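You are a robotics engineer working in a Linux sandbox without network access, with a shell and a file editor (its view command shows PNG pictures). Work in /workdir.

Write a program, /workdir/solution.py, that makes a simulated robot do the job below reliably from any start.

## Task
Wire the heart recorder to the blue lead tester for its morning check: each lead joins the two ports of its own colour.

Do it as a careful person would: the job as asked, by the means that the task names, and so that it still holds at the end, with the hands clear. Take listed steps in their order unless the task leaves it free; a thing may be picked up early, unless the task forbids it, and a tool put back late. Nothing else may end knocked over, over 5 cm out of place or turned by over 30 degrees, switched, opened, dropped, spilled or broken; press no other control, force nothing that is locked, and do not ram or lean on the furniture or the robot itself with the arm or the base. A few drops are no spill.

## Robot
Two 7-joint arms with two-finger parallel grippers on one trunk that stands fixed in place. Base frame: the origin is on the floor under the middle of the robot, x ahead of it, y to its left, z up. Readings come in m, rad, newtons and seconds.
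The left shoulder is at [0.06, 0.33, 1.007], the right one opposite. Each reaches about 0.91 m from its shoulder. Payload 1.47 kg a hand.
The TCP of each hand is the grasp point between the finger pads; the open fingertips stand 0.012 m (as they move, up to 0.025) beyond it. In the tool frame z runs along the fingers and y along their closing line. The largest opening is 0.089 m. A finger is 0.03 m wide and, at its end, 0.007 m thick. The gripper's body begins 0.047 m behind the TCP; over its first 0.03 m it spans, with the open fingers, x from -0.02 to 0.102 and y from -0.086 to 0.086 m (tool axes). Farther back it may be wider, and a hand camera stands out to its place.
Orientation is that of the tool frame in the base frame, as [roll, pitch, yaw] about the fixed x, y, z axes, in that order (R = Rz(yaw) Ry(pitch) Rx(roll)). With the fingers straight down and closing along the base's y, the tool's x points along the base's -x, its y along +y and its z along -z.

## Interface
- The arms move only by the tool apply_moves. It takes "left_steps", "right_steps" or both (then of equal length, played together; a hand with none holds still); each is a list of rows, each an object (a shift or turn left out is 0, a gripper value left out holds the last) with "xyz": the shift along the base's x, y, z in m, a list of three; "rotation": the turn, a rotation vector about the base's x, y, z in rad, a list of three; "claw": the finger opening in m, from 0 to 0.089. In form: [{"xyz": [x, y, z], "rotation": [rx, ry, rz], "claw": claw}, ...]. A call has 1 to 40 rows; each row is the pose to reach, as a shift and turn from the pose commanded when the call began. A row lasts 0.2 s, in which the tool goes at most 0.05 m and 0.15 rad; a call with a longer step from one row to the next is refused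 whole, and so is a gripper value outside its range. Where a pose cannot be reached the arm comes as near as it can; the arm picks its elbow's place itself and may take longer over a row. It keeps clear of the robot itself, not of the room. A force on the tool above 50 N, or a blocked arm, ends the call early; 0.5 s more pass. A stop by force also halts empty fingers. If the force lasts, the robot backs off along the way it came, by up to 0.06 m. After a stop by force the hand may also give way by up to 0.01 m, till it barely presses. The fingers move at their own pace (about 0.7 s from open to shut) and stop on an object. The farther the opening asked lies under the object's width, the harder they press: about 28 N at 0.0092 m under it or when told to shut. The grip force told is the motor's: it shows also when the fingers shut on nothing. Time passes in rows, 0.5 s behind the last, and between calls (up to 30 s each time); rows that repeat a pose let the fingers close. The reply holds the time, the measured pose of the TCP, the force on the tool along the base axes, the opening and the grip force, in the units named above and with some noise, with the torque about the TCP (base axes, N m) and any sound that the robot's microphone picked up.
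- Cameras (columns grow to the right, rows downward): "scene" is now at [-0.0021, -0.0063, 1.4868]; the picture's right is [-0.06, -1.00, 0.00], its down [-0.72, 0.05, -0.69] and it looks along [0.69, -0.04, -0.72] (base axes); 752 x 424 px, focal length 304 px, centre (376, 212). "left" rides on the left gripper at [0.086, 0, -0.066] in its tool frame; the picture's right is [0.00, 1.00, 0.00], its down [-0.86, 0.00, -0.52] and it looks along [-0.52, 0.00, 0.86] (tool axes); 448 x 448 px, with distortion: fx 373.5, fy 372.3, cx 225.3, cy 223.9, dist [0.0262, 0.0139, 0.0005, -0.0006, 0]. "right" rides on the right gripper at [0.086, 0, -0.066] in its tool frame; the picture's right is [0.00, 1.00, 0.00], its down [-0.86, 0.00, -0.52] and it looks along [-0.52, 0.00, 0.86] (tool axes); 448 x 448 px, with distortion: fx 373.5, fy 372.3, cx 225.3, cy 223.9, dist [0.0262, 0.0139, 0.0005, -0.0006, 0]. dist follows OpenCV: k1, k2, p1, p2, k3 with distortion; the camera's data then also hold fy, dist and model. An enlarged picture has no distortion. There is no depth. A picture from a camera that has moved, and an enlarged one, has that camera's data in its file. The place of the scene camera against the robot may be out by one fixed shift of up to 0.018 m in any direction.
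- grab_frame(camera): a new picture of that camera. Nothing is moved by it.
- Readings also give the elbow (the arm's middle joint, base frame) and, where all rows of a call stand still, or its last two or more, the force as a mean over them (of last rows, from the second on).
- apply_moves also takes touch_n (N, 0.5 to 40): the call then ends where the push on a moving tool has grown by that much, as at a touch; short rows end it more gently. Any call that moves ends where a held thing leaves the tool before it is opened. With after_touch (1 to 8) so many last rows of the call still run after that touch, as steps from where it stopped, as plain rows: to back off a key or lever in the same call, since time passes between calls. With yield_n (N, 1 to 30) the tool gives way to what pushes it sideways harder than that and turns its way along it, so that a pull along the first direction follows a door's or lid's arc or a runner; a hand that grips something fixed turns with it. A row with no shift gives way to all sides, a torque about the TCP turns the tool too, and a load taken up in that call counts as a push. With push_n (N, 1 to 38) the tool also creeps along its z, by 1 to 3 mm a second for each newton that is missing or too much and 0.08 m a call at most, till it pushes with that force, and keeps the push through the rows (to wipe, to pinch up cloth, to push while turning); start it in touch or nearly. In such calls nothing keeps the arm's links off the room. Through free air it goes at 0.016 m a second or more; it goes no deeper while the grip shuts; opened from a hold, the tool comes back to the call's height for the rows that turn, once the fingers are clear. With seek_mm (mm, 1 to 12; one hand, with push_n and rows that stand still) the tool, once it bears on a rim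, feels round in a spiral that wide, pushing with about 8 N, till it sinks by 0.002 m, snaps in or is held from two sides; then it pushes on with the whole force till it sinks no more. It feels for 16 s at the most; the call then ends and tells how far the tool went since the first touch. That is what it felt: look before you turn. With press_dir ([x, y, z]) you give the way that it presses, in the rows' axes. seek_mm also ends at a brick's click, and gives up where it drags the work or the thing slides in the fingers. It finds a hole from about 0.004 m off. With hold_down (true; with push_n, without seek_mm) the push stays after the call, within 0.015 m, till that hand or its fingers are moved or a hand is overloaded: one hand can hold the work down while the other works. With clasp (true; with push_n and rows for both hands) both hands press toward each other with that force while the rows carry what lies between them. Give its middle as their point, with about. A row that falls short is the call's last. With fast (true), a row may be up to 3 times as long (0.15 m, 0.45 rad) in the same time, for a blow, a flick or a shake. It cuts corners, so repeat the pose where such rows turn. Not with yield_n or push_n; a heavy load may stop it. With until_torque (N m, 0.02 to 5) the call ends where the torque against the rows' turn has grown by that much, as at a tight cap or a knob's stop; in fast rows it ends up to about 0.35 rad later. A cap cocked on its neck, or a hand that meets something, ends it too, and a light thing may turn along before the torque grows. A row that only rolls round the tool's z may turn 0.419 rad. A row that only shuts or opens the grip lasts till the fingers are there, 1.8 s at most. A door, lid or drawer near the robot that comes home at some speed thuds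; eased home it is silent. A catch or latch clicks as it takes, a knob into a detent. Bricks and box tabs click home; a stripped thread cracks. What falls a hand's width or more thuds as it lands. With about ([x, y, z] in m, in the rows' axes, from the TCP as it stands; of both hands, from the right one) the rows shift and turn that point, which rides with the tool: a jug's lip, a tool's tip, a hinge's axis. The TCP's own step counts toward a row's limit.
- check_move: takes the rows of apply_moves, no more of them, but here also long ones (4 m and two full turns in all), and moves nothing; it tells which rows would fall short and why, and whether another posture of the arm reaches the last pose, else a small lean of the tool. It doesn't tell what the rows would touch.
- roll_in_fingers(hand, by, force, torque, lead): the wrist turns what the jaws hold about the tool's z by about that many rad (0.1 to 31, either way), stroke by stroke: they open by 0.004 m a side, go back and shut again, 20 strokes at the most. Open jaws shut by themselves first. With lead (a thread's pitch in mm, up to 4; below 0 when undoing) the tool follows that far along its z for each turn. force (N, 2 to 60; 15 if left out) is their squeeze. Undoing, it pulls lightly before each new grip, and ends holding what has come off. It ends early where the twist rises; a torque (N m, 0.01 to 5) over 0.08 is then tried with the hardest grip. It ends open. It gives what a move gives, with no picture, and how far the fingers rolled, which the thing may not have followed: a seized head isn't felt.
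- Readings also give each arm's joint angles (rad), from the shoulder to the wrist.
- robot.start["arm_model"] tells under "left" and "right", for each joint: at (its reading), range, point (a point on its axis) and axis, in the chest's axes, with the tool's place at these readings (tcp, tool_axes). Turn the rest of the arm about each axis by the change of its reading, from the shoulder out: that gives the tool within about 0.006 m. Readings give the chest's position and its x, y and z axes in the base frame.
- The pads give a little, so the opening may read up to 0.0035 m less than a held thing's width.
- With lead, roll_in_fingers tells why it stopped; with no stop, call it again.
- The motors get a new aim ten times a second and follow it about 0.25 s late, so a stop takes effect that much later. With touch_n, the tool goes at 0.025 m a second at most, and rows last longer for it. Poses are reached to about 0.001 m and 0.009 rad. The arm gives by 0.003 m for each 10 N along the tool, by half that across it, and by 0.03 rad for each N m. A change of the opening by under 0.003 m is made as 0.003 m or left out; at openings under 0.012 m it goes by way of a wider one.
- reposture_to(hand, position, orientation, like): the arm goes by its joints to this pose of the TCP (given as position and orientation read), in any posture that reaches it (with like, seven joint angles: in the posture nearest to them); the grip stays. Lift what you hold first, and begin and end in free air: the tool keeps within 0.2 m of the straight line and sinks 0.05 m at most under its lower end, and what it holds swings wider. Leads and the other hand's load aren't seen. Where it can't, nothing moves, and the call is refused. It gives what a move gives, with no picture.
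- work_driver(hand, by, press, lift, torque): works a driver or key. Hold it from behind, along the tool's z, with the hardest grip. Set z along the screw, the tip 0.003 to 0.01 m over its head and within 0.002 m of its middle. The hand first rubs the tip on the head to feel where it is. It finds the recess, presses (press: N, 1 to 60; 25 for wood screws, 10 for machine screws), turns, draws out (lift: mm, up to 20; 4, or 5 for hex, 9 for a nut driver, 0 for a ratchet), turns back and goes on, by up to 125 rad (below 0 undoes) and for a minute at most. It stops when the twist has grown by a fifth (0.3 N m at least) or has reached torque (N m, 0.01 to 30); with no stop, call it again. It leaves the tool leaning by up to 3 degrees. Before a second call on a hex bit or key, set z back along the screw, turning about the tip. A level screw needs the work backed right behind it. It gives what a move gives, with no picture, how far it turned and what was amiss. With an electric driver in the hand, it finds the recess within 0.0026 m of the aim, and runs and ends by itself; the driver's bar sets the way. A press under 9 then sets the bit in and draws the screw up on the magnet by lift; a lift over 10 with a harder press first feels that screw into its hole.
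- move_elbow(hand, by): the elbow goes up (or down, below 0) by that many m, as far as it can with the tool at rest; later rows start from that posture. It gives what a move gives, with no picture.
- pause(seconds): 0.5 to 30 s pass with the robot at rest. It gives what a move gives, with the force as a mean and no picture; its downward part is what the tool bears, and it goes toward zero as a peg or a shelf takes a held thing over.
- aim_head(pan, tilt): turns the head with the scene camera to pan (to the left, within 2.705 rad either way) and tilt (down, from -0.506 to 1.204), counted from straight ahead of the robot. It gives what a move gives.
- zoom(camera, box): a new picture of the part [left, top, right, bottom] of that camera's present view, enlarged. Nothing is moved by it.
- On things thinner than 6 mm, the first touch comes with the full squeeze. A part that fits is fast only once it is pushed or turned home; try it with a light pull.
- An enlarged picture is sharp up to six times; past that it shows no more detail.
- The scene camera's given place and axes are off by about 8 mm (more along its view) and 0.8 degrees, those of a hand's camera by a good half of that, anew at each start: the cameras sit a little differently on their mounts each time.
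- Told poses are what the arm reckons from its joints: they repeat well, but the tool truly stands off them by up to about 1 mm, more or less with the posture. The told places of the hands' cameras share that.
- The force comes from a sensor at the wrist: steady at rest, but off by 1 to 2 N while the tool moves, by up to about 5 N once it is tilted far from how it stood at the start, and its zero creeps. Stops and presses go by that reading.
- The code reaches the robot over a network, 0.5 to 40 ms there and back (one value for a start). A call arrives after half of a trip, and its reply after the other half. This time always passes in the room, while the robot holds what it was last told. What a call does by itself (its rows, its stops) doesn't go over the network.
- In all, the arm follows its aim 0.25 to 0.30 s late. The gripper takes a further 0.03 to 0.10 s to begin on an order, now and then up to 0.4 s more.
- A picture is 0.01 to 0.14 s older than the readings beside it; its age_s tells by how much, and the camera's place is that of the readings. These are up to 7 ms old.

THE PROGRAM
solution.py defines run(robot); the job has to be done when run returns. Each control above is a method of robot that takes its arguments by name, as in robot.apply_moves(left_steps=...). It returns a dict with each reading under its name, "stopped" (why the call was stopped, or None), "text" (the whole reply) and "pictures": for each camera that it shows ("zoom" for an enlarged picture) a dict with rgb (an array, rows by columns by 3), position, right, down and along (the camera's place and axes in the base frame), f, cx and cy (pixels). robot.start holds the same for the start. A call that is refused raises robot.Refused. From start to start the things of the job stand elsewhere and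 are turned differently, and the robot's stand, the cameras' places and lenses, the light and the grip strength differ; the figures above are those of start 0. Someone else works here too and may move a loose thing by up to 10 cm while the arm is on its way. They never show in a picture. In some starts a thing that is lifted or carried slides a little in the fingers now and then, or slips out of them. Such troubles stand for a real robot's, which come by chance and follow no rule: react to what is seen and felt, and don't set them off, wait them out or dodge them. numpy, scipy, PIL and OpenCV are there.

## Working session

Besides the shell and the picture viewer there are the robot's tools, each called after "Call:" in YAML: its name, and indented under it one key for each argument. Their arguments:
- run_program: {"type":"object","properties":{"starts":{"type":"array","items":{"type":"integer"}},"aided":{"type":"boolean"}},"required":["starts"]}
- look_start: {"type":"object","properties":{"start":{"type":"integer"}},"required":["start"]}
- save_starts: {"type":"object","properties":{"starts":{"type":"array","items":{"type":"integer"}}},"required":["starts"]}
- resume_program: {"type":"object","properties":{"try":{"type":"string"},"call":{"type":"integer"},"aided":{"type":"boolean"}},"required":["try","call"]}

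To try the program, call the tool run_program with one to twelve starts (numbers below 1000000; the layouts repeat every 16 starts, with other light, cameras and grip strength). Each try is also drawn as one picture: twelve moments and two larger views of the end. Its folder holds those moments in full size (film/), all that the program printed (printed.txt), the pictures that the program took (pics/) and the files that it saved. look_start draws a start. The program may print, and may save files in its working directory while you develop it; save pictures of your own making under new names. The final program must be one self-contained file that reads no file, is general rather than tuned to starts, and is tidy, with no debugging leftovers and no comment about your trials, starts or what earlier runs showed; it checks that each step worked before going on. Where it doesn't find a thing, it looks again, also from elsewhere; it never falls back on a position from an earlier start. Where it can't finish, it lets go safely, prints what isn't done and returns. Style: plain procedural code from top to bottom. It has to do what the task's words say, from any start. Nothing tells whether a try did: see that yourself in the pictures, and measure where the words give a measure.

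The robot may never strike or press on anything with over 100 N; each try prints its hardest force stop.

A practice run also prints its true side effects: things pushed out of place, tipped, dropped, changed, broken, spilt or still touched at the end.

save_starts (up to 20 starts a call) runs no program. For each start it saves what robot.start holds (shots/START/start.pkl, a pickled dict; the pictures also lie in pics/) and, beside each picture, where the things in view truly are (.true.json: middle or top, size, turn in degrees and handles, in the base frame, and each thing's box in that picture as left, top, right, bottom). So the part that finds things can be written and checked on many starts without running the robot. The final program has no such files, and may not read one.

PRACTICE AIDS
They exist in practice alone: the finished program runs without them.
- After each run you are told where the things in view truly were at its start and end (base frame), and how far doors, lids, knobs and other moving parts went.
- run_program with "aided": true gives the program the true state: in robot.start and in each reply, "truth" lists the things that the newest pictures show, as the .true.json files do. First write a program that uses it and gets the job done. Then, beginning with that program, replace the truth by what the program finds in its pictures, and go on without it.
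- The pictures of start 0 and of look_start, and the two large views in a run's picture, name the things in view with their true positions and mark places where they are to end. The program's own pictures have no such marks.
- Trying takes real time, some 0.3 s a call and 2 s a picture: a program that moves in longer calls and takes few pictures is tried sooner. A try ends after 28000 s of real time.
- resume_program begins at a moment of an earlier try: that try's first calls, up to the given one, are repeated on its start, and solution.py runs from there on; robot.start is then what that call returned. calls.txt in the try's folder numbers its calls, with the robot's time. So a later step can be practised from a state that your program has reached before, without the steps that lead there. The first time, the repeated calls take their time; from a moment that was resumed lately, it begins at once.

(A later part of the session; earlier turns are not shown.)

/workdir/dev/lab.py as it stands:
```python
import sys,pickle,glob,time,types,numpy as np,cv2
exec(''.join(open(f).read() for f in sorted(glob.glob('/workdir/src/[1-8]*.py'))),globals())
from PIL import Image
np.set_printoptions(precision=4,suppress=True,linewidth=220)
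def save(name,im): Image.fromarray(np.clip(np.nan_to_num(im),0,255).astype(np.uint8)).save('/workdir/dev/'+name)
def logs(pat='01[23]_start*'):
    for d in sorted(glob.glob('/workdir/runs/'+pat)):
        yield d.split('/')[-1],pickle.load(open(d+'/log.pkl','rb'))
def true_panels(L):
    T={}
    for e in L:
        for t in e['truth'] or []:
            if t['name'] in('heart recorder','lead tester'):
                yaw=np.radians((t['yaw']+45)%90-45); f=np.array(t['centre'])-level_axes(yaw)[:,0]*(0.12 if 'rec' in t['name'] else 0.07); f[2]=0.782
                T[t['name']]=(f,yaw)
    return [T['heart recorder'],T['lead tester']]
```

```bash
cd /workdir && python3 dev/sum.py 035 | cut -c1-220 | head -300
```

```text
== 035_start40
     !! high hop 4 True [0.5376, -0.3238, 0.9923]
     !! high hop 3 True [0.6935, -0.5079, 0.8706]
   black 0.700,-0.541  #37 s.65 h-91 tw32 CABLE-LOW(0.701,-0.520) c0/18 z0.3 loose g6.0 LAY (0.641,-0.537 h-43) z12.3
   black 0.659,-0.561  #67 s.68 h-54 tw0 c0/0 z0.4 firm g12.4 p1 f0.3 >6.3 R >3.1 ~4.9 ~6.3 ~7.8 * ~9.7 ~10.0 OK
   red   0.667,-0.430  #125 s.78 h-86 tw-8 c0/1 z0.5 firm g12.4 p1 f0.7 >6.9 R >3.6 ~6.4 * ~9.2 ~9.6 OK
   white 0.606,-0.446  #184 s.73 h-84 tw0 c0/0 z0.6 firm g12.4 p1 f0.8 >8.1 R * >6.3 ~7.6 OK
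   green 0.598,-0.564  #240 s.72 h-89 tw0 c0/0 z0.5 firm g12.4 p1 f0.6 >8.0 R >1.8 ~4.0 ~5.5 ~7.3 ~9.2 * ~10.8 ~12.3 OK
     !! high hop 2 True [0.6012, -0.1529, 0.8712]
   red   0.601,-0.118  #303 s.87 h95 tw0 c0/0 z0.2 firm g12.4 p1 f-0.8 >5.3 R >3.1 ~6.6 * ~8.4 ~8.6 OK
     !! high hop 2 True [0.6791, -0.2193, 0.8712]
     !! high hop 3 True [0.6917, -0.1996, 0.8739]
   black 0.701,-0.192 ASIDE #365 s.69 h51 tw-24 c0/2 z0.6 firm g12.4 LAY (0.679,-0.135 h45) z1.8
     !! high hop 2 True [0.538, -0.1334, 0.9902]
     !! high hop 2 True [0.5575, -0.2237, 0.8712]
   green 0.557,-0.189  #398 s.83 h97 tw0 c2/2 z0.0 firm g12.4 p1 f-0.4 >7.3 R >2.0 ~5.5 * ~7.1 ~7.1 OK
     !! high hop 2 True [0.6256, -0.2716, 0.9109]
   black 0.690,-0.122  #458 s.65 h54 tw-16 c0/2 z0.5 firm g12.4 p1 f-2.3 >5.0 R >0.8 ~2.3 ~3.7 * ~5.6 ~6.6 OK
     !! high hop 2 True [0.583, -0.2616, 0.9109]
   white 0.615,-0.102  #515 s.81 h74 tw0 c0/0 z0.0 firm g12.4 p1 f0.0 >7.6 R >1.5 ~3.3 ~5.1 * ~7.0 ~7.4 OK
     END t=1163.6 calls=577 real=2925 cpu=112
== 035_start41
     !! high hop 3 True [0.5935, -0.385, 0.882]
     !! big tuck #18 2 [0.594, -0.3858, 0.9354] [-1.74, 0.13, 1.57, 2.48, -0.34, -0.02, 0.13] [1.46, 0.09, -1.46, 2.39, 1.03, 0.08, -0.98]
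     !! high hop 5 True [0.5275, -0.3239, 0.9954]
   black 0.699,-0.485  #40 s.66 h-89 tw39 CABLE-LOW(0.696,-0.450) c2/21 z0.6 loose g3.2 LAY (0.635,-0.484 h-39) z-0.1
   black 0.651,-0.521  #74 s.78 h-69 tw0 c0/0 z0.8 firm g12.4 p1 f-1.2 >5.6 R >3.5 * ~6.6 ~8.0 OK
     !! high hop 2 True [0.5275, -0.3241, 0.99]
   white 0.630,-0.432  #133 s.46 h-87 tw-8 c2/3 z0.8 firm g12.4 p1 f-0.4 >6.2 R >4.4 * ~8.4 ~8.6 OK
     !! high hop 2 True [0.5274, -0.324, 0.99]
     survey 5
   red   0.728,-0.533  #215 s.71
     survey 5
   green 0.619,-0.542  #240 s.72 h-85 tw0 c0/0 z0.4 firm g12.4 p1 f-0.5 >7.1 R >3.4 ~5.2 * ~8.4 ~8.7 OK
     !! high hop 2 True [0.5273, -0.5139, 0.99]
     survey 5
     !! high hop 2 True [0.6327, -0.3332, 0.9156]
   red   0.648,-0.207  #316 s.69 h91 tw0 c2/2 z0.6 firm g12.4 p1 f0.9 >7.7 R >5.9 * ~8.5 ~8.5 OK
     !! high hop 2 True [0.5829, -0.2039, 0.871]
     !! big tuck #396 2 [0.6569, -0.2155, 0.825] [0.21, 0.52, 0.2, 2.08, 1.15, -0.3, -0.94] [0.52, 0.49, -0.35, 2.24, -0.1, -0.26, 0.32]
   green 0.586,-0.169  #378 s.76 h84 tw0 c0/0 z0.5 firm g12.4 p1 f0.5 >6.9 R >3.1 ~5.4 ~8.0 * ~10.0 ~10.2 OK
     !! high hop 2 True [0.6555, -0.2923, 0.9107]
     !! high hop 3 True [0.6649, -0.236, 0.8737]
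   black 0.731,-0.148  #436 s.39 h70 tw-56 CABLE(0.669,-0.235) c1/32 z4.2 None g0.3
     !! high hop 2 True [0.5275, -0.3242, 0.99]
     survey 5
     !! high hop 3 True [0.6558, -0.2436, 0.8737]
     !! HAUL stopped [0.6012, -0.209, 0.84] 0.7583 F0 [1.5, 0.9, -1.1] | STOP ho0.112 dj0.44 F[3.1, 1.1, -2.2]
   black 0.728,-0.150  #482 s.41 h65 tw-54 CABLE(0.660,-0.243) c1/32 z-0.0 loose g3.6 LAY (0.601,-0.209 h43) NOCARRY z6.8
     !! high hop 2 True [0.5275, -0.3242, 0.99]
     !! high hop 2 True [0.619, -0.3506, 0.9304]
     !! high hop 3 True [0.6277, -0.2478, 0.8737]
     !! big tuck #553 3 [0.5908, -0.2398, 0.93] [-1.41, 0.42, 1.52, 2.38, 0.16, 0.21, -0.92] [1.38, 0.15, -1.32, 2.27, 1.22, 0.58, -1.64]
   black 0.728,-0.156  #522 s.39 h61 tw-32 CABLE(0.632,-0.246) c2/35 z-0.0 loose g2.4 LAY (0.602,-0.229 h43) z1.7
     !! high hop 2 True [0.6148, -0.3674, 0.9303]
     !! high hop 3 True [0.6886, -0.2429, 0.8772]
     !! high hop 3 True [0.6295, -0.2258, 0.8737]
   black 0.725,-0.194  #564 s.33 h45 tw-64 CABLE(0.634,-0.227) c0/28 z3.4 None g0.0
     !! high hop 2 True [0.6946, -0.2215, 0.871]
     !! high hop 3 True [0.6141, -0.2361, 0.8737]
     !! REFUSED reposture_to it found no way there; nothing moved
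     !! big tuck #632 3 [0.5818, -0.2206, 0.93] [-1.41, 0.43, 1.56, 2.42, 0.1, 0.16, -0.83] [1.49, 0.08, -1.36, 2.31, 1.19, 0.49, -1.6]
   black 0.723,-0.201  #597 s.25 h34 tw-52 CABLE(0.618,-0.237) c0/31 z0.2 loose g2.7 LAY (0.594,-0.209 h43) z1.7
     !! high hop 3 True [0.6015, -0.2063, 0.8737]
     !! big tuck #674 3 [0.5808, -0.2099, 0.93] [-1.39, 0.42, 1.56, 2.42, 0.05, 0.15, -0.76] [1.5, 0.08, -1.33, 2.31, 1.18, 0.47, -1.57]
   black 0.701,-0.252  #642 s.29 h-23 tw27 CABLE(0.606,-0.206) c5/32 z2.6 loose g2.7 LAY (0.593,-0.199 h43) z1.7
   black 0.682,-0.258  #684 s.75 h-44 tw7 CABLE(0.660,-0.227) c0/18 z3.9 None g0.0
   black 0.674,-0.264  #705 s.63 h-46 tw0 c2/3 z0.7 firm g12.4 p3 f-6.3 >-1.3 ~1.0 R >1.3 * ~6.3 ~6.8 OK
     !! high hop 2 True [0.59, -0.2518, 0.9106]
   white 0.623,-0.085  #771 s.50 h88 tw0 c0/0 z0.5 firm g12.4 p1 f1.2 >8.3 R >3.0 ~6.1 * ~8.0 ~8.2 OK
   red   0.726,-0.536  #830 s.74 h-57 tw15 CABLE(0.645,-0.392) c4/43 z6.4 None g0.0
   red   0.728,-0.537  #852 s.76
   red   0.728,-0.537  #864 s.79
     !! HAUL stopped [0.6043, -0.2849, 0.84] -1.5667 F0 [0.1, -0.8, -1.5] | STOP ho0.313 dj0.58 F[0.7, -2.0, -1.9]
   red   0.728,-0.537  #876 s.75 h-54 tw15 CABLE(0.649,-0.393) c5/60 z1.6 loose g3.2 LAY (0.604,-0.285 h-89) NOCARRY z2.3
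     !! high hop 3 True [0.6471, -0.3885, 0.8704]
   red   0.723,-0.534  #907 s.83 h-56 tw49 CABLE-LOW(0.661,-0.390) c6/50 z3.4 loose g1.2 LAY (0.604,-0.295 h-89) NOCARRY
     !! high hop 3 True [0.6456, -0.3928, 0.8704]
   red   0.724,-0.537  #936 s.76 h-51 tw39 CABLE-LOW(0.659,-0.396) c6/79 z0.8 loose g2.4 LAY (0.604,-0.295 h-89) NOCARRY zNone
     !! high hop 3 True [0.6462, -0.3794, 0.8704]
   red   0.722,-0.534  #966 s.78 h-61 tw36 CABLE-LOW(0.659,-0.386) c1/73 z3.3 loose g2.4 LAY (0.604,-0.295 h-89) NOCARRY zNone
     !! HAUL stopped [0.6044, -0.2949, 0.825] -1.5667 F0 [0.6, -1.3, -2.0] | STOP ho0.306 dj0.50 F[1.1, -2.5, -2.1]
   red   0.723,-0.539  #997 s.83 h-50 tw2 CABLE(0.650,-0.398) c2/88 z0.2 loose g3.2 LAY (0.604,-0.295 h-89) NOCARRY z5.6
   red   0.705,-0.532  #1027 s.71 h-52 tw4 CABLE(0.656,-0.457) c0/30 z0.6 loose g2.7 LAY (0.603,-0.434 h-64) NOCARRY z7.4
   red   0.699,-0.531  #1054 s.66 h-51 tw15 CABLE(0.640,-0.453) c0/27 z0.2 loose g2.4 LAY (0.603,-0.424 h-64) z-0.5
   red   0.662,-0.506  #1085 s.81 h-45 tw-10 CABLE(0.643,-0.487) c0/14 z0.4 loose g5.6 LAY (0.615,-0.503 h-64) z1.1
   red   0.630,-0.530  #1114 s.71 h-58 tw0 c0/0 z0.5 firm g12.4 p2 f-0.5 >6.2 R >3.3 ~5.1 ~6.1 * ~8.2 ~9.4 OK
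     END t=2192.4 calls=1176 real=5699 cpu=284
== 035_start42
     !! high hop 3 True [0.6545, -0.3647, 0.874]
   black 0.657,-0.370  #36 s.78 h-93 tw40 c0/10 z1.3 loose g12.0 LAY (0.612,-0.334 h-62) z9.2
   black 0.616,-0.339  #66 s.68 h-67 tw0 c5/5 z3.8 loose g12.4 LAY (0.643,-0.352 h-62) z1.4
   white 0.589,-0.382  #94 s.51 h-87 tw0 c0/0 z0.3 firm g12.4 p1 f-1.0 >6.7 R * >5.9 ~7.1 OK
     !! high hop 2 True [0.5105, -0.2184, 0.9903]
   black 0.649,-0.366  #153 s.66 h-63 tw24 c0/2 z0.7 firm g12.4 p1 f-4.6 >3.0 R >-1.0 ~1.2 ~3.0 * ~5.5 ~6.0 OK
   red   0.644,-0.456  #210 s.76 h-74 tw0 c0/0 z0.4 firm g12.4 p1 f-0.6 >5.8 R >2.9 ~4.9 * ~7.7 ~8.7 OK
     !! high hop 2 True [0.5105, -0.4083, 0.9903]
   green 0.541,-0.394  #268 s.77 h-87 tw0 c0/0 z0.4 firm g12.4 p1 f-0.7 >6.9 R >2.5 ~4.7 * ~6.5 ~8.1 OK
     !! high hop 2 True [0.5106, -0.4083, 0.9903]
     !! high hop 2 True [0.595, -0.0289, 0.9311]
     !! high hop 3 True [0.6761, -0.0348, 0.8707]
   black 0.689,0.003  #329 s.80 h74 tw-17 CABLE-LOW(0.684,-0.023) c0/18 z-0.2 loose g2.3 LAY (0.623,0.014 h47) z1.6
     !! high hop 2 True [0.5106, -0.0283, 0.9903]
     !! high hop 2 True [0.594, -0.091, 0.8713]
   red   0.608,-0.059  #361 s.81 h65 tw0 c2/2 z3.6 loose g12.4 LAY (0.644,-0.039 h72) z4.4
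     !! high hop 2 True [0.5293, -0.1186, 0.8713]
   green 0.529,-0.084  #391 s.82 h93 tw0 c1/1 z0.4 firm g12.4 p1 f-0.4 >6.9 R >2.1 ~3.3 ~4.6 ~6.1 * ~8.1 ~8.2 OK
     !! high hop 2 True [0.6367, -0.0625, 0.8713]
   red   0.646,-0.029  #451 s.76 h74 tw8 c0/2 z0.6 firm g12.4 p1 f-0.9 >5.4 R >3.5 ~5.5 * ~8.4 ~8.8 OK
     !! high hop 2 True [0.5863, -0.1376, 0.9109]
   black 0.642,0.028  #511 s.72 h58 tw0 c0/0 z0.4 firm g12.4 p1 f-0.5 >5.7 R >5.2 ~8.2 * ~10.2 ~10.6 OK
     !! high hop 2 True [0.564, -0.0233, 0.8713]
   white 0.574,0.010  #570 s.79 h75 tw0 c0/0 z0.2 firm g12.4 p1 f-0.6 >5.9 R >4.1 ~7.2 * ~9.1 ~9.3 OK
     END t=1262.2 calls=631 real=3084 cpu=132
== 035_start43
   black 0.658,-0.406  #34 s.71 h-92 tw0 c0/0 z0.5 firm g12.0 p1 f-0.6 >6.8 R >3.1 ~5.3 * ~7.5 ~8.6 OK
   white 0.589,-0.478  #92 s.69 h-87 tw0 c0/0 z1.0 firm g12.4 p1 f0.4 >7.9 R >2.7 ~4.0 * ~6.9 ~7.7 OK
   red   0.636,-0.488  #151 s.78 h-89 tw0 c0/0 z0.6 firm g12.4 p1 f0.5 >8.2 R >2.7 ~3.9 ~5.8 * ~7.8 ~8.3 OK
   green 0.546,-0.481  #211 s.76 h-88 tw0 c0/0 z0.8 firm g12.4 p1 f-0.7 >6.2 R >3.0 ~4.8 ~6.9 * ~8.7 ~9.2 OK
     !! high hop 2 True [0.5351, -0.1305, 0.8706]
   green 0.535,-0.096  #269 s.83 h98 tw0 c1/1 z0.7 firm g12.4 p1 f0.3 >6.8 R >5.2 ~8.0 * ~9.9 ~10.0 OK
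     !! high hop 2 True [0.5808, -0.28, 0.9301]
   red   0.636,-0.069  #330 s.78 h92 tw0 c2/3 z2.8 loose g12.4 LAY (0.615,-0.079 h72) z3.3
     !! high hop 2 True [0.6096, -0.1036, 0.8706]
   red   0.618,-0.070  #360 s.68 h76 tw0 c0/0 z0.6 firm g12.4 p1 f0.8 >6.8 R >3.7 ~5.2 ~7.3 * ~9.4 ~9.7 OK
     !! high hop 2 True [0.6, -0.1766, 0.91]
   black 0.641,-0.002  #419 s.56 h85 tw0 c0/0 z0.6 firm g12.4 p1 f0.7 >7.9 R >2.9 ~4.1 ~6.1 * ~7.7 ~8.6 OK
     !! high hop 2 True [0.5534, -0.2004, 0.9102]
   white 0.574,-0.038  #479 s.83 h80 tw0 c0/0 z0.9 firm g12.4 p1 f1.1 >7.6 R >3.0 ~4.9 ~7.0 * ~8.7 ~8.8 OK
     END t=1107.8 calls=541 real=2681 cpu=100
== 035_start52
     survey 5
     !! high hop 3 True [0.6286, 0.0074, 0.8965]
     !! high hop 3 True [0.627, 0.0209, 0.8974]
     !! high hop 4 True [0.6254, 0.0345, 0.8983]
   red   0.630,0.029  #52 s.75 h102 tw-148 c0/23 zNone None g36.0
     survey 5
     !! high hop 3 True [0.6314, -0.0006, 0.8966]
     !! high hop 3 True [0.632, 0.0034, 0.8975]
     !! high hop 4 True [0.6327, 0.0075, 0.8983]
   red   0.631,0.030  #93 s.80 h102 tw-154 CABLE(0.635,0.004) c0/30 zNone None g13.7
     survey 5
   red   0.630,0.028  #134 s.78 h101 tw-34 CABLE(0.648,-0.076) c0/31 zNone None g12.0
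     survey 5
   red   0.630,0.028  #169 s.71 h101 tw-44 CABLE(0.651,-0.064) c0/31 zNone None g14.0
     survey 5
   red   0.629,0.029  #204 s.76 h102 tw-24 CABLE(0.645,-0.091) c0/31 zNone None g10.8
     survey 5
     !! high hop 3 True [0.6318, -0.0058, 0.8965]
     !! high hop 3 True [0.6352, -0.005, 0.8974]
     !! high hop 3 True [0.6385, -0.0042, 0.8983]
   red   0.629,0.029  #239 s.75 h102 tw-143 CABLE(0.642,-0.007) c0/34 zNone None g15.2
     survey 5
     !! high hop 3 True [0.6437, -0.0606, 0.895]
     !! detour #291 [0.6251, -0.0776, 0.8788] [0.6251, 0.0424, 0.8788]
     !! detour #293 [0.6251, -0.0776, 0.9546] [0.6251, -0.0376, 0.9546]
   red   0.630,0.029  #279 s.77 h101 tw-59 CABLE-LOW(0.654,-0.051) c0/32 zNone None g18.9
     !! high hop 2 True [0.5062, -0.1185, 1.0146]
     survey 5
     !! high hop 3 True [0.6424, -0.1162, 0.8983]
   red   0.630,0.029  #317 s.78 h101 tw-11 CABLE(0.642,-0.112) c1/35 zNone None g10.4
     survey 5
   green 0.551,0.021  #355 s.82 h93 tw0 c1/1 zNone None g18.9
     survey 5
     !! high hop 3 True [0.6283, 0.0081, 0.8964]
     !! high hop 3 True [0.6268, 0.0211, 0.8974]
     !! high hop 4 True [0.6254, 0.034, 0.8983]
   red   0.630,0.029  #389 s.72 h102 tw-148 c0/38 zNone None g36.4
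     survey 5
   green 0.551,0.021  #430 s.83 h94 tw15 CABLE(0.556,-0.018) c0/16 zNone None g11.2
     survey 5
     !! high hop 3 True [0.6436, -0.1287, 0.8983]
   red   0.631,0.029  #465 s.68 h102 tw-6 CABLE(0.643,-0.124) c1/37 zNone None g10.8
     survey 5
   green 0.550,0.021  #503 s.69 h93 tw8 CABLE(0.552,0.002) c0/14 zNone None g11.2
     survey 5
     !! high hop 3 True [0.6349, -0.0097, 0.8965]
     !! high hop 3 True [0.6392, -0.0131, 0.8974]
     !! high hop 3 True [0.6435, -0.0165, 0.8983]
   red   0.630,0.029  #537 s.78 h101 tw-142 CABLE(0.647,-0.019) c0/37 zNone None g15.2
     survey 5
   green 0.551,0.021  #577 s.72 h93 tw0 c2/17 zNone None g18.9
     survey 5
   red   0.664,-0.356  #611 s.79 h-89 tw24 c0/4 zNone None g30.4
     survey 5
   black 0.635,-0.214  #646 s.69 h-95 tw24 c0/2 zNone None g30.8
     survey 5
   red   0.664,-0.356  #681 s.78 h-89 tw33 CABLE(0.662,-0.334) c0/16 zNone None g14.4
     survey 5
   red   0.664,-0.356  #714 s.75 h-89 tw22 CABLE(0.658,-0.316) c0/17 zNone None g12.7
     survey 5
   black 0.634,-0.214  #748 s.80 h-95 tw23 CABLE(0.633,-0.177) c0/16 zNone None g11.6
     survey 5
   red   0.665,-0.355  #783 s.69 h-89 tw24 c0/19 zNone None g30.4
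     survey 5
   black 0.635,-0.214  #817 s.74 h-95 tw24 c0/17 zNone None g30.8
     survey 5
   white 0.583,-0.188  #852 s.75 h-81 tw0 c4/4 zNone None g18.5
     survey 5
   red   0.665,-0.356  #887 s.80 h-89 tw5 CABLE(0.653,-0.294) c0/19 zNone None g10.8
     survey 5
   black 0.635,-0.214  #921 s.78 h-95 tw28 CABLE(0.629,-0.155) c0/21 zNone None g13.7
     survey 5
   red   0.665,-0.356  #956 s.66 h-89 tw-5 CABLE(0.657,-0.273) c0/26 zNone None g12.3
     survey 5
   black 0.635,-0.214  #990 s.80 h-95 tw28 CABLE(0.638,-0.190) c0/17 zNone None g14.0
     survey 5
   red   0.664,-0.355  #1025 s.77 h-89 tw33 CABLE(0.662,-0.333) c0/31 zNone None g14.4
     survey 5
   white 0.583,-0.187  #1058 s.74 h-82 tw13 CABLE(0.573,-0.150) c0/16 zNone None g10.8
     survey 5
   black 0.635,-0.214  #1093 s.78 h-95 tw23 CABLE(0.633,-0.177) c0/31 zNone None g12.3
     survey 5
   red   0.664,-0.355  #1128 s.75 h-89 tw8 CABLE(0.669,-0.248) c0/32 zNone None g19.2
     survey 5
   black 0.633,-0.213  #1162 s.70 h-94 tw37 CABLE(0.630,-0.136) c4/30 zNone None g18.9
     survey 5
   white 0.583,-0.187  #1197 s.73 h-81 tw10 CABLE(0.580,-0.163) c0/16 zNone None g10.4
     survey 5
   red   0.664,-0.355  #1232 s.71 h-89 tw22 CABLE(0.657,-0.313) c0/32 zNone None g12.0
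     survey 5
   black 0.635,-0.214  #1266 s.81 h-95 tw24 c0/32 zNone None g30.4
     survey 5
   white 0.582,-0.184  #1301 s.68 h-82 tw0 c4/19 zNone None g18.5
     survey 5
   red   0.664,-0.355  #1336 s.71 h-89 tw24 c0/34 zNone None g30.8
     survey 5
   black 0.635,-0.214  #1370 s.78 h-95 tw26 CABLE(0.638,-0.191) c0/32 zNone None g13.7
     survey 5
   white 0.584,-0.187  #1405 s.78 h-81 tw-3 CABLE(0.565,-0.120) c0/20 zNone None g10.4
     survey 5
   red   0.665,-0.356  #1439 s.76 h-89 tw-5 CABLE(0.676,-0.230) c0/35 zNone None g14.0
     END t=3159.1 calls=1453 real=4192 cpu=1029
== 035_start55
     !! high hop 4 True [0.4926, -0.2072, 0.99]
     !! high hop 3 True [0.6472, -0.3139, 0.8737]
   black 0.663,-0.373  #41 s.75 h-86 tw41 CABLE(0.650,-0.317) c0/21 z0.1 loose g1.6 LAY (0.563,-0.353 h-41) z0.6
     !! high hop 3 True [0.652, -0.4121, 0.8737]
   white 0.657,-0.443  #71 s.72 h-93 tw51 CABLE(0.655,-0.415) c0/18 z4.2 None g0.0
   white 0.661,-0.437  #95 s.72 h-96 tw46 CABLE-LOW(0.657,-0.384) c0/24 z-0.6 loose g2.3 LAY (0.539,-0.393 h-41) zNone
     survey 5
   red   0.618,-0.349  #139 s.74 h-89 tw0 c0/0 z-0.0 firm g12.5 p1 f-1.2 >5.9 R >3.7 ~5.5 ~7.0 * ~9.2 ~10.0 OK
   green 0.539,-0.456  #200 s.67 h-83 tw0 c0/0 z0.1 firm g12.5 p1 f0.7 >7.5 R >2.8 ~4.6 ~7.7 ~10.4 ~13.4 R >11.4 ~13.0 * ~14.6 ~15.9 OK
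     !! high hop 2 True [0.4924, -0.3975, 0.99]
     !! TRACK moved [0.6894, -0.2946, 0.782] {score:0.8453, middle:[0.6945, -0.302, 0.782], heading:0.0484, name:tester}
   white 0.597,-0.414  #270 s.73 h-26 tw0 c0/0 z0.2 firm g12.5 p1 f0.2 >4.6 ~6.5 R >6.5 ~8.0 * ~10.6 ~11.1 OK
     !! high hop 2 True [0.495, -0.2111, 0.99]
   black 0.561,-0.420  #331 s.77 h-75 tw0 c0/0 z-0.1 firm g12.1 p1 f-1.6 >4.6 R >7.6 * ~10.9 ~12.3 OK
     !! high hop 2 True [0.5529, -0.021, 0.9303]
   red   0.615,0.013  #393 s.83 h82 tw0 c0/0 z0.8 firm g12.5 p1 f-0.7 >6.1 R >2.1 ~3.9 ~5.3 ~7.2 * ~8.8 ~9.2 OK
     !! high hop 2 True [0.6391, -0.1051, 0.871]
   white 0.668,-0.086 ASIDE #454 s.80 h33 tw-8 c0/1 z0.8 firm g12.5 LAY (0.644,0.024 h42) z1.5
     !! high hop 2 True [0.4955, -0.0211, 0.99]
     !! high hop 2 True [0.6447, -0.0611, 0.871]
   black 0.659,-0.029 ASIDE #487 s.76 h67 tw0 c2/3 z3.9 loose g12.5 LAY (0.609,-0.018 h67) z4.9
     !! high hop 2 True [0.5488, -0.0274, 0.96]
     !! high hop 2 True [0.54, -0.085, 0.871]
   green 0.540,-0.050  #518 s.81 h116 tw0 c1/1 z0.8 firm g12.5 p1 f-0.5 >6.9 R * >8.2 ~10.0 OK
     !! high hop 2 True [0.6149, -0.047, 0.871]
   black 0.615,-0.012  #581 s.69 h92 tw0 c0/0 z0.8 firm g12.1 p1 f-0.4 >4.5 ~7.4 R >4.0 ~5.6 ~7.2 * ~8.8 ~9.8 OK
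     !! high hop 2 True [0.5977, -0.1343, 0.9107]
   white 0.656,0.033  #644 s.67 h78 tw-8 c0/2 z1.2 firm g12.5 p2 f-1.0 >5.6 R >3.4 ~4.5 ~6.1 ~7.6 * ~9.4 ~9.8 OK
     END t=1445.8 calls=712 real=3748 cpu=160
```

View /workdir/runs/035_start52/film.png

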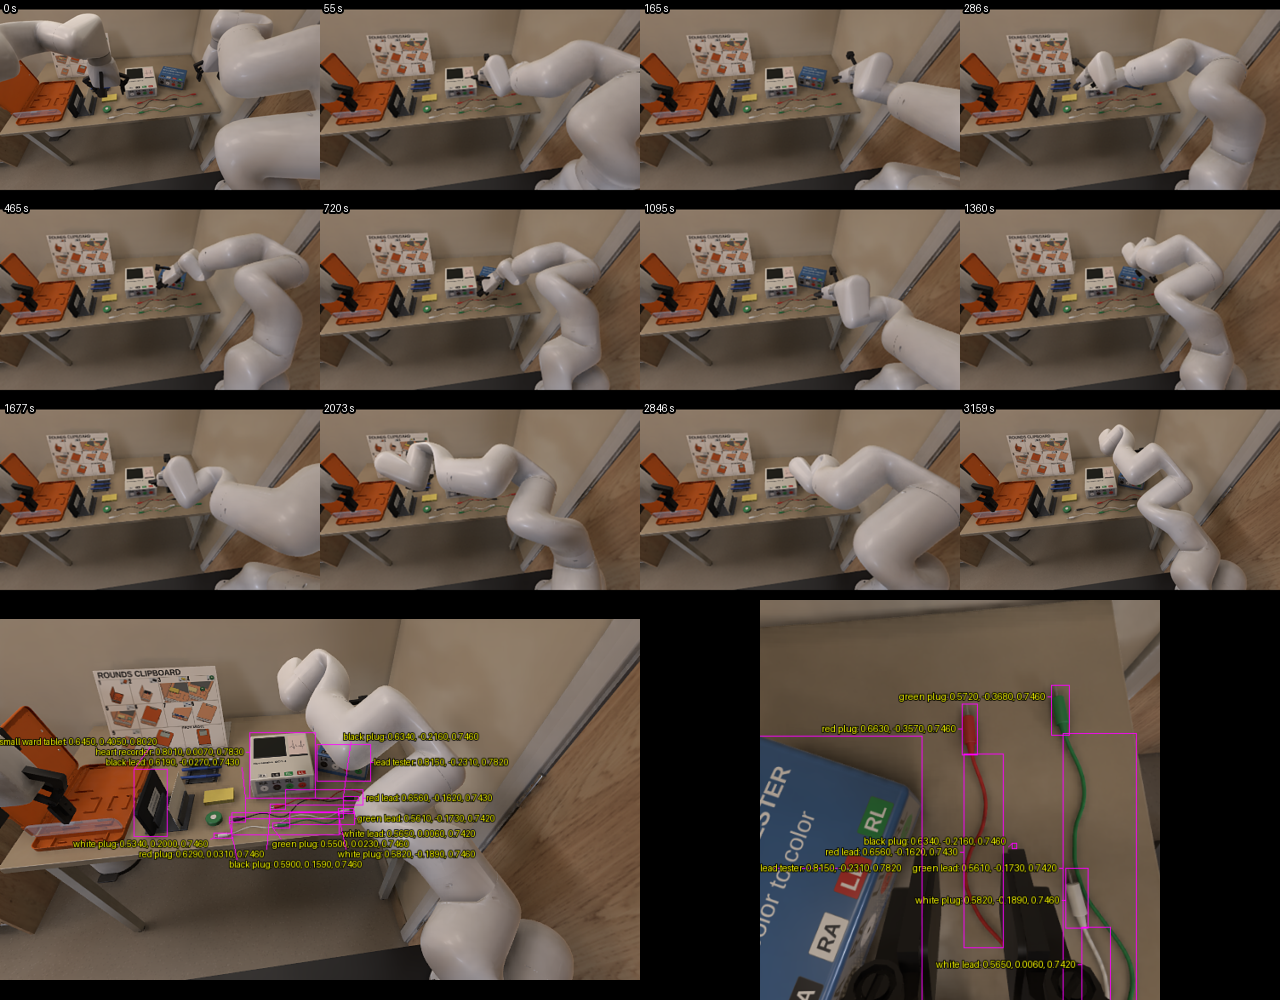

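```bash
cd /workdir && head -70 runs/035_start52/log.txt | cut -c1-330; echo; sed -n 1,50p runs/035_start52/calls.txt | cut -c1-260
```

```text
> find_panels #3 t=10.0
  pic 5
  pic 7
  pic 9
  pic 13
  pic 15
< find_panels True
  state [-1.3758, -2.78, -0.1535, 7.2859, -10.8442, 9.7741] 0.7422 [{score:0.8779, middle:[0.6812, 0.0058, 0.7842], heading:0.0120, name:recorder}, {score:0.9230, middle:[0.7511, -0.2027, 0.7842], heading:-0.4167, name:tester}]
> survey #15 t=27.6
  pic 18
  pic 20
  pic 23
< survey 3
> feel_bench #23 t=38.4
  = touch_down 0.7646 d=0.0224
< feel_bench True
  state [-1.3556, -6.2633, -22.2829, 7.2859, -10.8442, 9.7741] 0.7646 [{score:0.8779, middle:[0.6812, 0.0058, 0.8066], heading:0.0120, name:recorder}, {score:0.9230, middle:[0.7511, -0.2027, 0.8066], heading:-0.4167, name:tester}]
= front_edge 0.5042
> survey #29 t=51.3
  pic 33
  pic 35
  pic 38
< survey 3
= loose_plugs [{colour:black, middle:[0.635, -0.2137, 0.7706], heading:-1.6426, score:0.7618, radius:0.0060}, {colour:green, middle:[0.5508, 0.0209, 0.7706], heading:1.6372, score:0.7394, radius:0.0060}, {colour:white, middle:[0.5831, -0.1874, 0.7706], heading:-1.4319, score:0.6794, radius:0.0060}, {colour:black, middle:[0.5899,
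> survey #38 t=62.1
  pic 41
  pic 43
  pic 46
  pic 50
  pic 52
< survey 5
= loose_plugs [{colour:black, middle:[0.6351, -0.2135, 0.7706], heading:-1.6623, score:0.7729, radius:0.0060}, {colour:green, middle:[0.5511, 0.0208, 0.7706], heading:1.6186, score:0.7413, radius:0.0060}, {colour:white, middle:[0.5834, -0.1866, 0.7706], heading:-1.4248, score:0.7026, radius:0.0060}, {colour:red, middle:[0.63, 0.
= next_plug [{colour:red, middle:[0.63, 0.029, 0.7706], heading:1.7805, score:0.6896, radius:0.0060}, False]
> see_to_plug #52 t=82.9
  > look_closely {colour:red, middle:[0.63, 0.029, 0.7706], heading:1.7805, score:0.6896, radius:0.0060} #52 t=82.9
    pic 55
  < look_closely {colour:red, middle:[0.6285, 0.0312, 0.7706], heading:1.7802, score:0.7501, radius:0.0060}
  > take_hold {position:[0.6254, 0.0345, 0.7933], heading:-0.8029, lean:0.6981, opening:0.0361, pinch:[0.6285, 0.0312, 0.7646], radius:0.0060, backwards:True, clutter:0.0000, cost:22.6496} #55 t=101.6
    rise F0 [-0.3, -0.2, 0.1] |  ho-0.004 dj0.03 F[-0.2, 0.0, -0.3]
    !! high hop 3 True [0.6286, 0.0074, 0.8965]
    rise F0 [-0.7, 0.0, 0.2] |  ho-0.004 dj0.06 F[-0.5, 0.1, 0.1]
    !! high hop 3 True [0.627, 0.0209, 0.8974]
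    rise F0 [-0.6, 0.0, 0.2] |  ho0.119 dj0.18 F[-0.6, 0.4, 0.1]
    !! high hop 4 True [0.6254, 0.0345, 0.8983]
    = touch_down None
  < take_hold None
    hang 0.0227 gap 0.036
    joints [0.84, 0.95, -0.1, 1.26, -0.72, 1.08, 1.98]
  > let_go #69 t=141.2
    rise F0 [-0.2, 0.4, 0.0] |  ho0.170 dj0.11 F[-0.8, 0.3, 0.3] |  ho0.163 dj0.03 F[-0.6, 0.4, -0.2]
  < let_go None
< see_to_plug None
> survey #73 t=150.9
  pic 76
  pic 78
  pic 80
< survey 3
= loose_plugs [{colour:green, middle:[0.5733, -0.3674, 0.7706], heading:-1.4996, score:0.7978, radius:0.0060}, {colour:green, middle:[0.5512, 0.0197, 0.7706], heading:1.6380, score:0.7881, radius:0.0060}, {colour:black, middle:[0.635, -0.2139, 0.7706], heading:-1.6573, score:0.7286, radius:0.0060}, {colour:white, middle:[0.5832,
> survey #80 t=158.5
  pic 83
  pic 85
  pic 88
  pic 90
  pic 93
< survey 5
= loose_plugs [{colour:green, middle:[0.5733, -0.3674, 0.7706], heading:-1.4996, score:0.7978, radius:0.0060}, {colour:green, middle:[0.5512, 0.0197, 0.7706], heading:1.6380, score:0.7881, radius:0.0060}, {colour:black, middle:[0.6356, -0.2141, 0.7706], heading:-1.6652, score:0.7317, radius:0.0060}, {colour:red, middle:[0.6308, 
= next_plug [{colour:red, middle:[0.6308, 0.0302, 0.7706], heading:1.7813, score:0.7004, radius:0.0060}, False]
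> see_to_plug #93 t=176.3
  > look_closely {colour:red, middle:[0.6308, 0.0302, 0.7706], heading:1.7813, score:0.7004, radius:0.0060} #93 t=176.3
    pic 96

1 3.0 s apply_moves
2 5.7 s reposture_to
3 10.0 s reposture_to
4 11.1 s reposture_to
5 11.2 s grab_frame
6 12.8 s reposture_to
7 12.9 s grab_frame
8 14.7 s reposture_to
9 14.7 s grab_frame
10 22.6 s apply_moves
11 24.2 s reposture_to
12 25.8 s reposture_to
13 25.9 s grab_frame
14 27.6 s reposture_to
15 27.6 s grab_frame
16 30.2 s apply_moves
17 32.5 s reposture_to
18 32.5 s grab_frame
19 34.5 s reposture_to
20 34.5 s grab_frame
21 36.4 s reposture_to
22 38.4 s reposture_to
23 38.4 s grab_frame
24 41.3 s apply_moves
25 42.7 s reposture_to
26 44.4 s reposture_to
27 48.7 s apply_moves
28 49.9 s apply_moves
29 51.3 s apply_moves
30 52.7 s apply_moves
31 54.5 s reposture_to
32 56.6 s reposture_to
33 56.6 s grab_frame
34 58.5 s reposture_to
35 58.5 s grab_frame
36 60.3 s reposture_to
37 62.1 s reposture_to
38 62.2 s grab_frame
39 68.8 s apply_moves
40 70.5 s reposture_to
41 70.5 s grab_frame
42 72.6 s reposture_to
43 72.6 s grab_frame
44 73.8 s reposture_to
45 75.5 s reposture_to
46 75.6 s grab_frame
47 77.8 s reposture_to
48 79.5 s reposture_to
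49 80.9 s reposture_to
50 80.9 s grab_frame
```

```bash
cd /workdir && for s in runs/03[0-5]_start*; do echo $s; grep -m3 -A1 "< find_panels\|< feel_bench" $s/log.txt | grep state | cut -c1-120; done; cat dev/pv.py; cat dev/mkx.py; cat dev/ed.py
```

```text
runs/030_start32
  state [0.4673, 3.5671, -0.7588, 3.6422, -10.8685, -4.1045] 0.7375 [{score:0.8492, middle:[0.6957, 0.0287, 0.7795], hea
  state [0.4785, 3.1142, -3.606, 3.6422, -10.8685, -4.1045] 0.7404 [{score:0.8492, middle:[0.6957, 0.0287, 0.7824], head
runs/030_start35
  state [3.3211, -3.6835, -0.1822, 6.5006, 7.6196, -4.0615] 0.7447 [{score:0.9451, middle:[0.6914, 0.0235, 0.7867], head
  state [3.3115, -3.0027, 4.1371, 6.5006, 7.6196, -4.0615] 0.7404 [{score:0.9451, middle:[0.6914, 0.0235, 0.7824], headi
runs/030_start37
  state [-1.5792, 2.157, -0.4214, 13.2062, -4.6186, 5.4893] 0.7417 [{score:0.8882, middle:[0.7017, 0.0243, 0.7837], head
  state [-1.5773, 2.3001, 0.488, 13.2062, -4.6186, 5.4893] 0.7408 [{score:0.8882, middle:[0.7017, 0.0243, 0.7828], headi
runs/030_start38
  state [0.5186, -3.6205, 0.0, 3.6546, -0.7365, -5.1934] 0.7498 [{score:0.8466, middle:[0.6996, 0.0283, 0.7918], heading
  state [0.5352, -2.1985, 9.1051, 3.6546, -0.7365, -5.1934] 0.7406 [{score:0.8466, middle:[0.6996, 0.0283, 0.7826], head
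runs/031_start37
runs/032_start35
runs/033_start35
runs/034_start33
  state [0.5157, 4.1057, -0.1495, 5.525, -1.1286, -10.7592] 0.7378 [{score:0.8717, middle:[0.7178, -0.122, 0.7798], head
  state [0.5053, 3.6535, -3.1078, 5.525, -1.1286, -10.7592] 0.7408 [{score:0.8717, middle:[0.7178, -0.122, 0.7828], head
runs/034_start34
  state [-0.4363, -2.6396, -0.0768, 7.1379, -3.9135, -3.3281] 0.7494 [{score:0.7683, middle:[0.7025, -0.1386, 0.7914], h
  state [-0.4477, -1.2859, 8.5221, 7.1379, -3.9135, -3.3281] 0.7407 [{score:0.7683, middle:[0.7025, -0.1386, 0.7827], he
runs/034_start36
  state [-0.0129, 2.7865, -0.5451, 8.2028, -9.4435, -6.3898] 0.7500 [{score:0.8406, middle:[0.6813, 0.0063, 0.792], head
  state [-0.0414, 4.3737, 9.4912, 8.2028, -9.4435, -6.3898] 0.7398 [{score:0.8406, middle:[0.6813, 0.0063, 0.7818], head
runs/034_start39
  state [-5.5802, 0.6711, -0.448, -2.5431, 0.0498, 4.2979] 0.7410 [{score:0.8205, middle:[0.7147, -0.0807, 0.783], headi
runs/035_start40
  state [-5.739, -1.7912, -0.6168, -4.383, -2.6716, 0.4645] 0.7423 [{score:0.8843, middle:[0.7521, -0.1858, 0.7843], hea
  state [-5.7382, -1.4712, 1.4161, -4.383, -2.6716, 0.4645] 0.7402 [{score:0.8843, middle:[0.7521, -0.1858, 0.7822], hea
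runs/035_start41
  state [-4.6307, -0.5276, -0.3864, -1.9406, 0.0608, 0.2596] 0.7454 [{score:0.9111, middle:[0.7448, -0.1888, 0.7874], he
  state [-4.6437, 0.3012, 4.9661, -1.9406, 0.0608, 0.2596] 0.7400 [{score:0.9111, middle:[0.7448, -0.1888, 0.782], headi
runs/035_start42
  state [-0.6345, -3.0804, -0.3012, -2.478, -2.5453, -1.6928] 0.7355 [{score:0.9120, middle:[0.7251, -0.0839, 0.7775], h
  state [-0.6245, -3.8062, -5.0046, -2.478, -2.5453, -1.6928] 0.7403 [{score:0.9120, middle:[0.7251, -0.0839, 0.7823], h
runs/035_start43
  state [-4.6153, -3.3235, 0.4573, -7.2984, -2.8368, -2.4715] 0.7361 [{score:0.9176, middle:[0.728, -0.1402, 0.7781], he
  state [-4.6076, -3.8696, -2.9981, -7.2984, -2.8368, -2.4715] 0.7396 [{score:0.9176, middle:[0.728, -0.1402, 0.7816], h
runs/035_start52
  state [-1.3758, -2.78, -0.1535, 7.2859, -10.8442, 9.7741] 0.7422 [{score:0.8779, middle:[0.6812, 0.0058, 0.7842], head
  state [-1.3556, -6.2633, -22.2829, 7.2859, -10.8442, 9.7741] 0.7646 [{score:0.8779, middle:[0.6812, 0.0058, 0.8066], h
runs/035_start55
  state [4.0738, -3.7261, 0.0087, 2.7068, -5.1008, 1.9126] 0.7350 [{score:0.7902, middle:[0.7155, -0.0803, 0.777], headi
  state [4.0673, -4.4929, -4.8688, 2.7068, -5.1008, 1.9126] 0.7400 [{score:0.7902, middle:[0.7155, -0.0803, 0.782], head
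import sys,glob,numpy as np,cv2
from PIL import Image
def picmap(run):
    d='/workdir/runs/'+run
    calls=[int(l.split()[0]) for l in open(d+'/calls.txt') if 'grab_frame' in l or 'zoom' in l]
    fs=sorted((f for f in glob.glob(d+'/pics/*.png') if not f.split('/')[-1].startswith('000_')),key=lambda f:int(f.split('/')[-1].split('_')[0]))
    return dict(zip(calls[-len(fs):],fs))
if __name__=='__main__':
    # pv.py run cols scale calls...
    m=picmap(sys.argv[1]); cols=int(sys.argv[2]); sc=float(sys.argv[3]); ims=[]
    for n in map(int,sys.argv[4:]):
        k=min(m,key=lambda c:abs(c-n)); im=np.array(Image.open(m[k]).convert('RGB'))[:340]
        im=cv2.resize(im,None,fx=sc,fy=sc,interpolation=cv2.INTER_CUBIC if sc>1 else cv2.INTER_AREA); cv2.putText(im,str(k),(4,16),0,0.6,(255,255,0),2); ims.append(im)
    H=max(i.shape[0] for i in ims); W=max(i.shape[1] for i in ims); out=np.zeros(((len(ims)+cols-1)//cols*H,cols*W,3),np.uint8)
    for k,im in enumerate(ims): out[k//cols*H:k//cols*H+im.shape[0],k%cols*W:k%cols*W+im.shape[1]]=im
    Image.fromarray(out).save('/workdir/dev/a.png')
import pickle,glob,sys
S=pickle.load(open('/workdir/shots/%s/start.pkl'%sys.argv[2],'rb'))
src=''.join(open(f).read() for f in sorted(glob.glob('/workdir/src/*.py')))
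open('/workdir/solution.py','w').write(src+'\nARM='+repr(S['arm_model'])+'\n'+open('/workdir/dev/'+sys.argv[1]).read())
def edit(p,*pairs):
    p='/workdir/'+p; s=open(p).read()
    for a,b in pairs:
        assert s.count(a)==1,(p,a,s.count(a))
        s=s.replace(a,b)
    open(p,'w').write(s)
def between(p,a,b,new):
    p='/workdir/'+p; s=open(p).read(); i=s.index(a); j=s.index(b,i) if b else len(s); open(p,'w').write(s[:i]+new+s[j:])grep: runs/031_start37/log.txt: No such file or directory
grep: runs/032_start35/log.txt: No such file or directory
grep: runs/033_start35/log.txt: No such file or directory
```

```bash
cd /workdir && cat dev/c6.py | head -60; grep -n "state" runs/035_start43/log.txt | cut -c1-400; grep -n "refit_panel" runs/035_start43/log.txt | cut -c1-250 | head -20
```

```text
from lab import *
from c3 import load
from pv import picmap
import re,types
START=pickle.load(open('/workdir/shots/0/start.pkl','rb'))
def mock(run,k0=8):
    d='/workdir/runs/'+run; job=pickle.load(open(d+'/job.pkl','rb')); m=picmap(run); L=open(d+'/log.txt').read().split('\n')
    st=[l for l in L if l.startswith('  state')][1]; P=re.findall(r'middle:(\[[^\]]*\]), heading:([-\d.]+)',st)
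    for p,(mi,h) in zip(job['panels'],P): p['middle']=np.array(eval(mi)); p['heading']=float(h); p['plugged']={}
    V=[load(m[k]) for k in sorted(m)[k0:k0+3]]
    job.update(robot=types.SimpleNamespace(start=START),reply=START,tried=[],goes=[],device=None,plugs=[],hang=0.023)
    B=[bench_map(job, v, v["position"] + [0.08, 0, 0], (0.16, 0.24), 0.0015) for v in V]
    job['edge']=front_edge(job,B); job['plugs']=loose_plugs(job,B); return job,B
def carry(job,p,h): print('      lay',p[:2].round(3),round(np.degrees(h)))
def put_down(job): pass
import lab
if __name__=='__main__':
  lay_down.__globals__.update(carry=carry,put_down=put_down)
  for run in sys.argv[1:]:
    job,B=mock(run); t=time.time(); p,a=next_plug(job); print(run,'next',p['colour'],p['middle'][:2].round(3),a,'%.1fs'%(time.time()-t))
    for plug in job['plugs']:
        t=time.time(); gs=plug_grasps(job, plug, np.r_[TWISTS, TWISTS + np.pi])+cable_grasps(job,B,plug); g=best_grasp(job,gs)
        if g is None: print('  ',plug['colour'],plug['middle'][:2].round(3),'NONE'); continue
        if g['square'] and g['cost']<6: continue
        print('  ',plug['colour'],plug['middle'][:2].round(3),round(np.degrees(plug['heading'])),'->','cable' if g['radius']<0.003 else 'plug','sq'*int(g['square']),'lean%.0f h%.0f span%.0f open%.0f c%.1f/%.1f'%(np.degrees(g['lean']),np.degrees(g['heading']),1000*np.linalg.norm((g['pinch']-plug['middle'])[:2]),1000*g['opening'],g['clutter'],g['cost']),'%.1fs'%(time.time()-t))
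        t=time.time(); lay_down(job,B,plug,g); print('      %.1fs'%(time.time()-t))
8:  state [-4.6153, -3.3235, 0.4573, -7.2984, -2.8368, -2.4715] 0.7361 [{score:0.9176, middle:[0.728, -0.1402, 0.7781], heading:0.1386, name:recorder}, {score:0.8981, middle:[0.7403, -0.3536, 0.7781], heading:-0.2567, name:tester}]
17:  state [-4.6076, -3.8696, -2.9981, -7.2984, -2.8368, -2.4715] 0.7396 [{score:0.9176, middle:[0.728, -0.1402, 0.7816], heading:0.1386, name:recorder}, {score:0.8981, middle:[0.7403, -0.3536, 0.7816], heading:-0.2567, name:tester}]
41:      = refit_panel [red, black, white] {score:0.8981, middle:[0.7407, -0.3538, 0.7816], heading:-0.2572, name:tester}
43:      = refit_panel [black, white] {score:0.8981, middle:[0.7407, -0.3535, 0.7816], heading:-0.2571, name:tester}
86:      = refit_panel [red, green, black, white] {score:0.8981, middle:[0.741, -0.3534, 0.7816], heading:-0.2598, name:tester}
88:      = refit_panel [red, black, white] {score:0.8981, middle:[0.741, -0.3535, 0.7816], heading:-0.2604, name:tester}
131:      = refit_panel [red, green, black, white] {score:0.8981, middle:[0.7408, -0.3534, 0.7816], heading:-0.2613, name:tester}
133:      = refit_panel [red, green, black, white] {score:0.8981, middle:[0.7412, -0.3532, 0.7816], heading:-0.2604, name:tester}
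177:      = refit_panel [red, green, white] {score:0.8981, middle:[0.7408, -0.3533, 0.7816], heading:-0.2616, name:tester}
179:      = refit_panel [red, green, white] {score:0.8981, middle:[0.7412, -0.3534, 0.7816], heading:-0.2612, name:tester}
225:      = refit_panel [red, green, black, white] {score:0.9176, middle:[0.7283, -0.1394, 0.7816], heading:0.1393, name:recorder}
227:      = refit_panel [red, green, black, white] {score:0.9176, middle:[0.7289, -0.1396, 0.7816], heading:0.1383, name:recorder}
302:      = refit_panel [red, green, black] {score:0.9176, middle:[0.7286, -0.1392, 0.7816], heading:0.1390, name:recorder}
304:      = refit_panel [red, green, black] {score:0.9176, middle:[0.7288, -0.1397, 0.7816], heading:0.1385, name:recorder}
350:      = refit_panel [red, green, black, white] {score:0.9176, middle:[0.7288, -0.1389, 0.7816], heading:0.1388, name:recorder}
352:      = refit_panel [green, black, white] {score:0.9176, middle:[0.7291, -0.1398, 0.7816], heading:0.1384, name:recorder}
399:      = refit_panel [green, black, white] {score:0.9176, middle:[0.7286, -0.1386, 0.7816], heading:0.1387, name:recorder}
401:      = refit_panel [black, white] {score:0.9176, middle:[0.7292, -0.1396, 0.7816], heading:0.1384, name:recorder}
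```

```bash
cd /workdir && python3 dev/pv.py 035_start41 4 0.9 30 33 35 210 218 440 486 526 568 601 646 688
```

```text
(no output)
```

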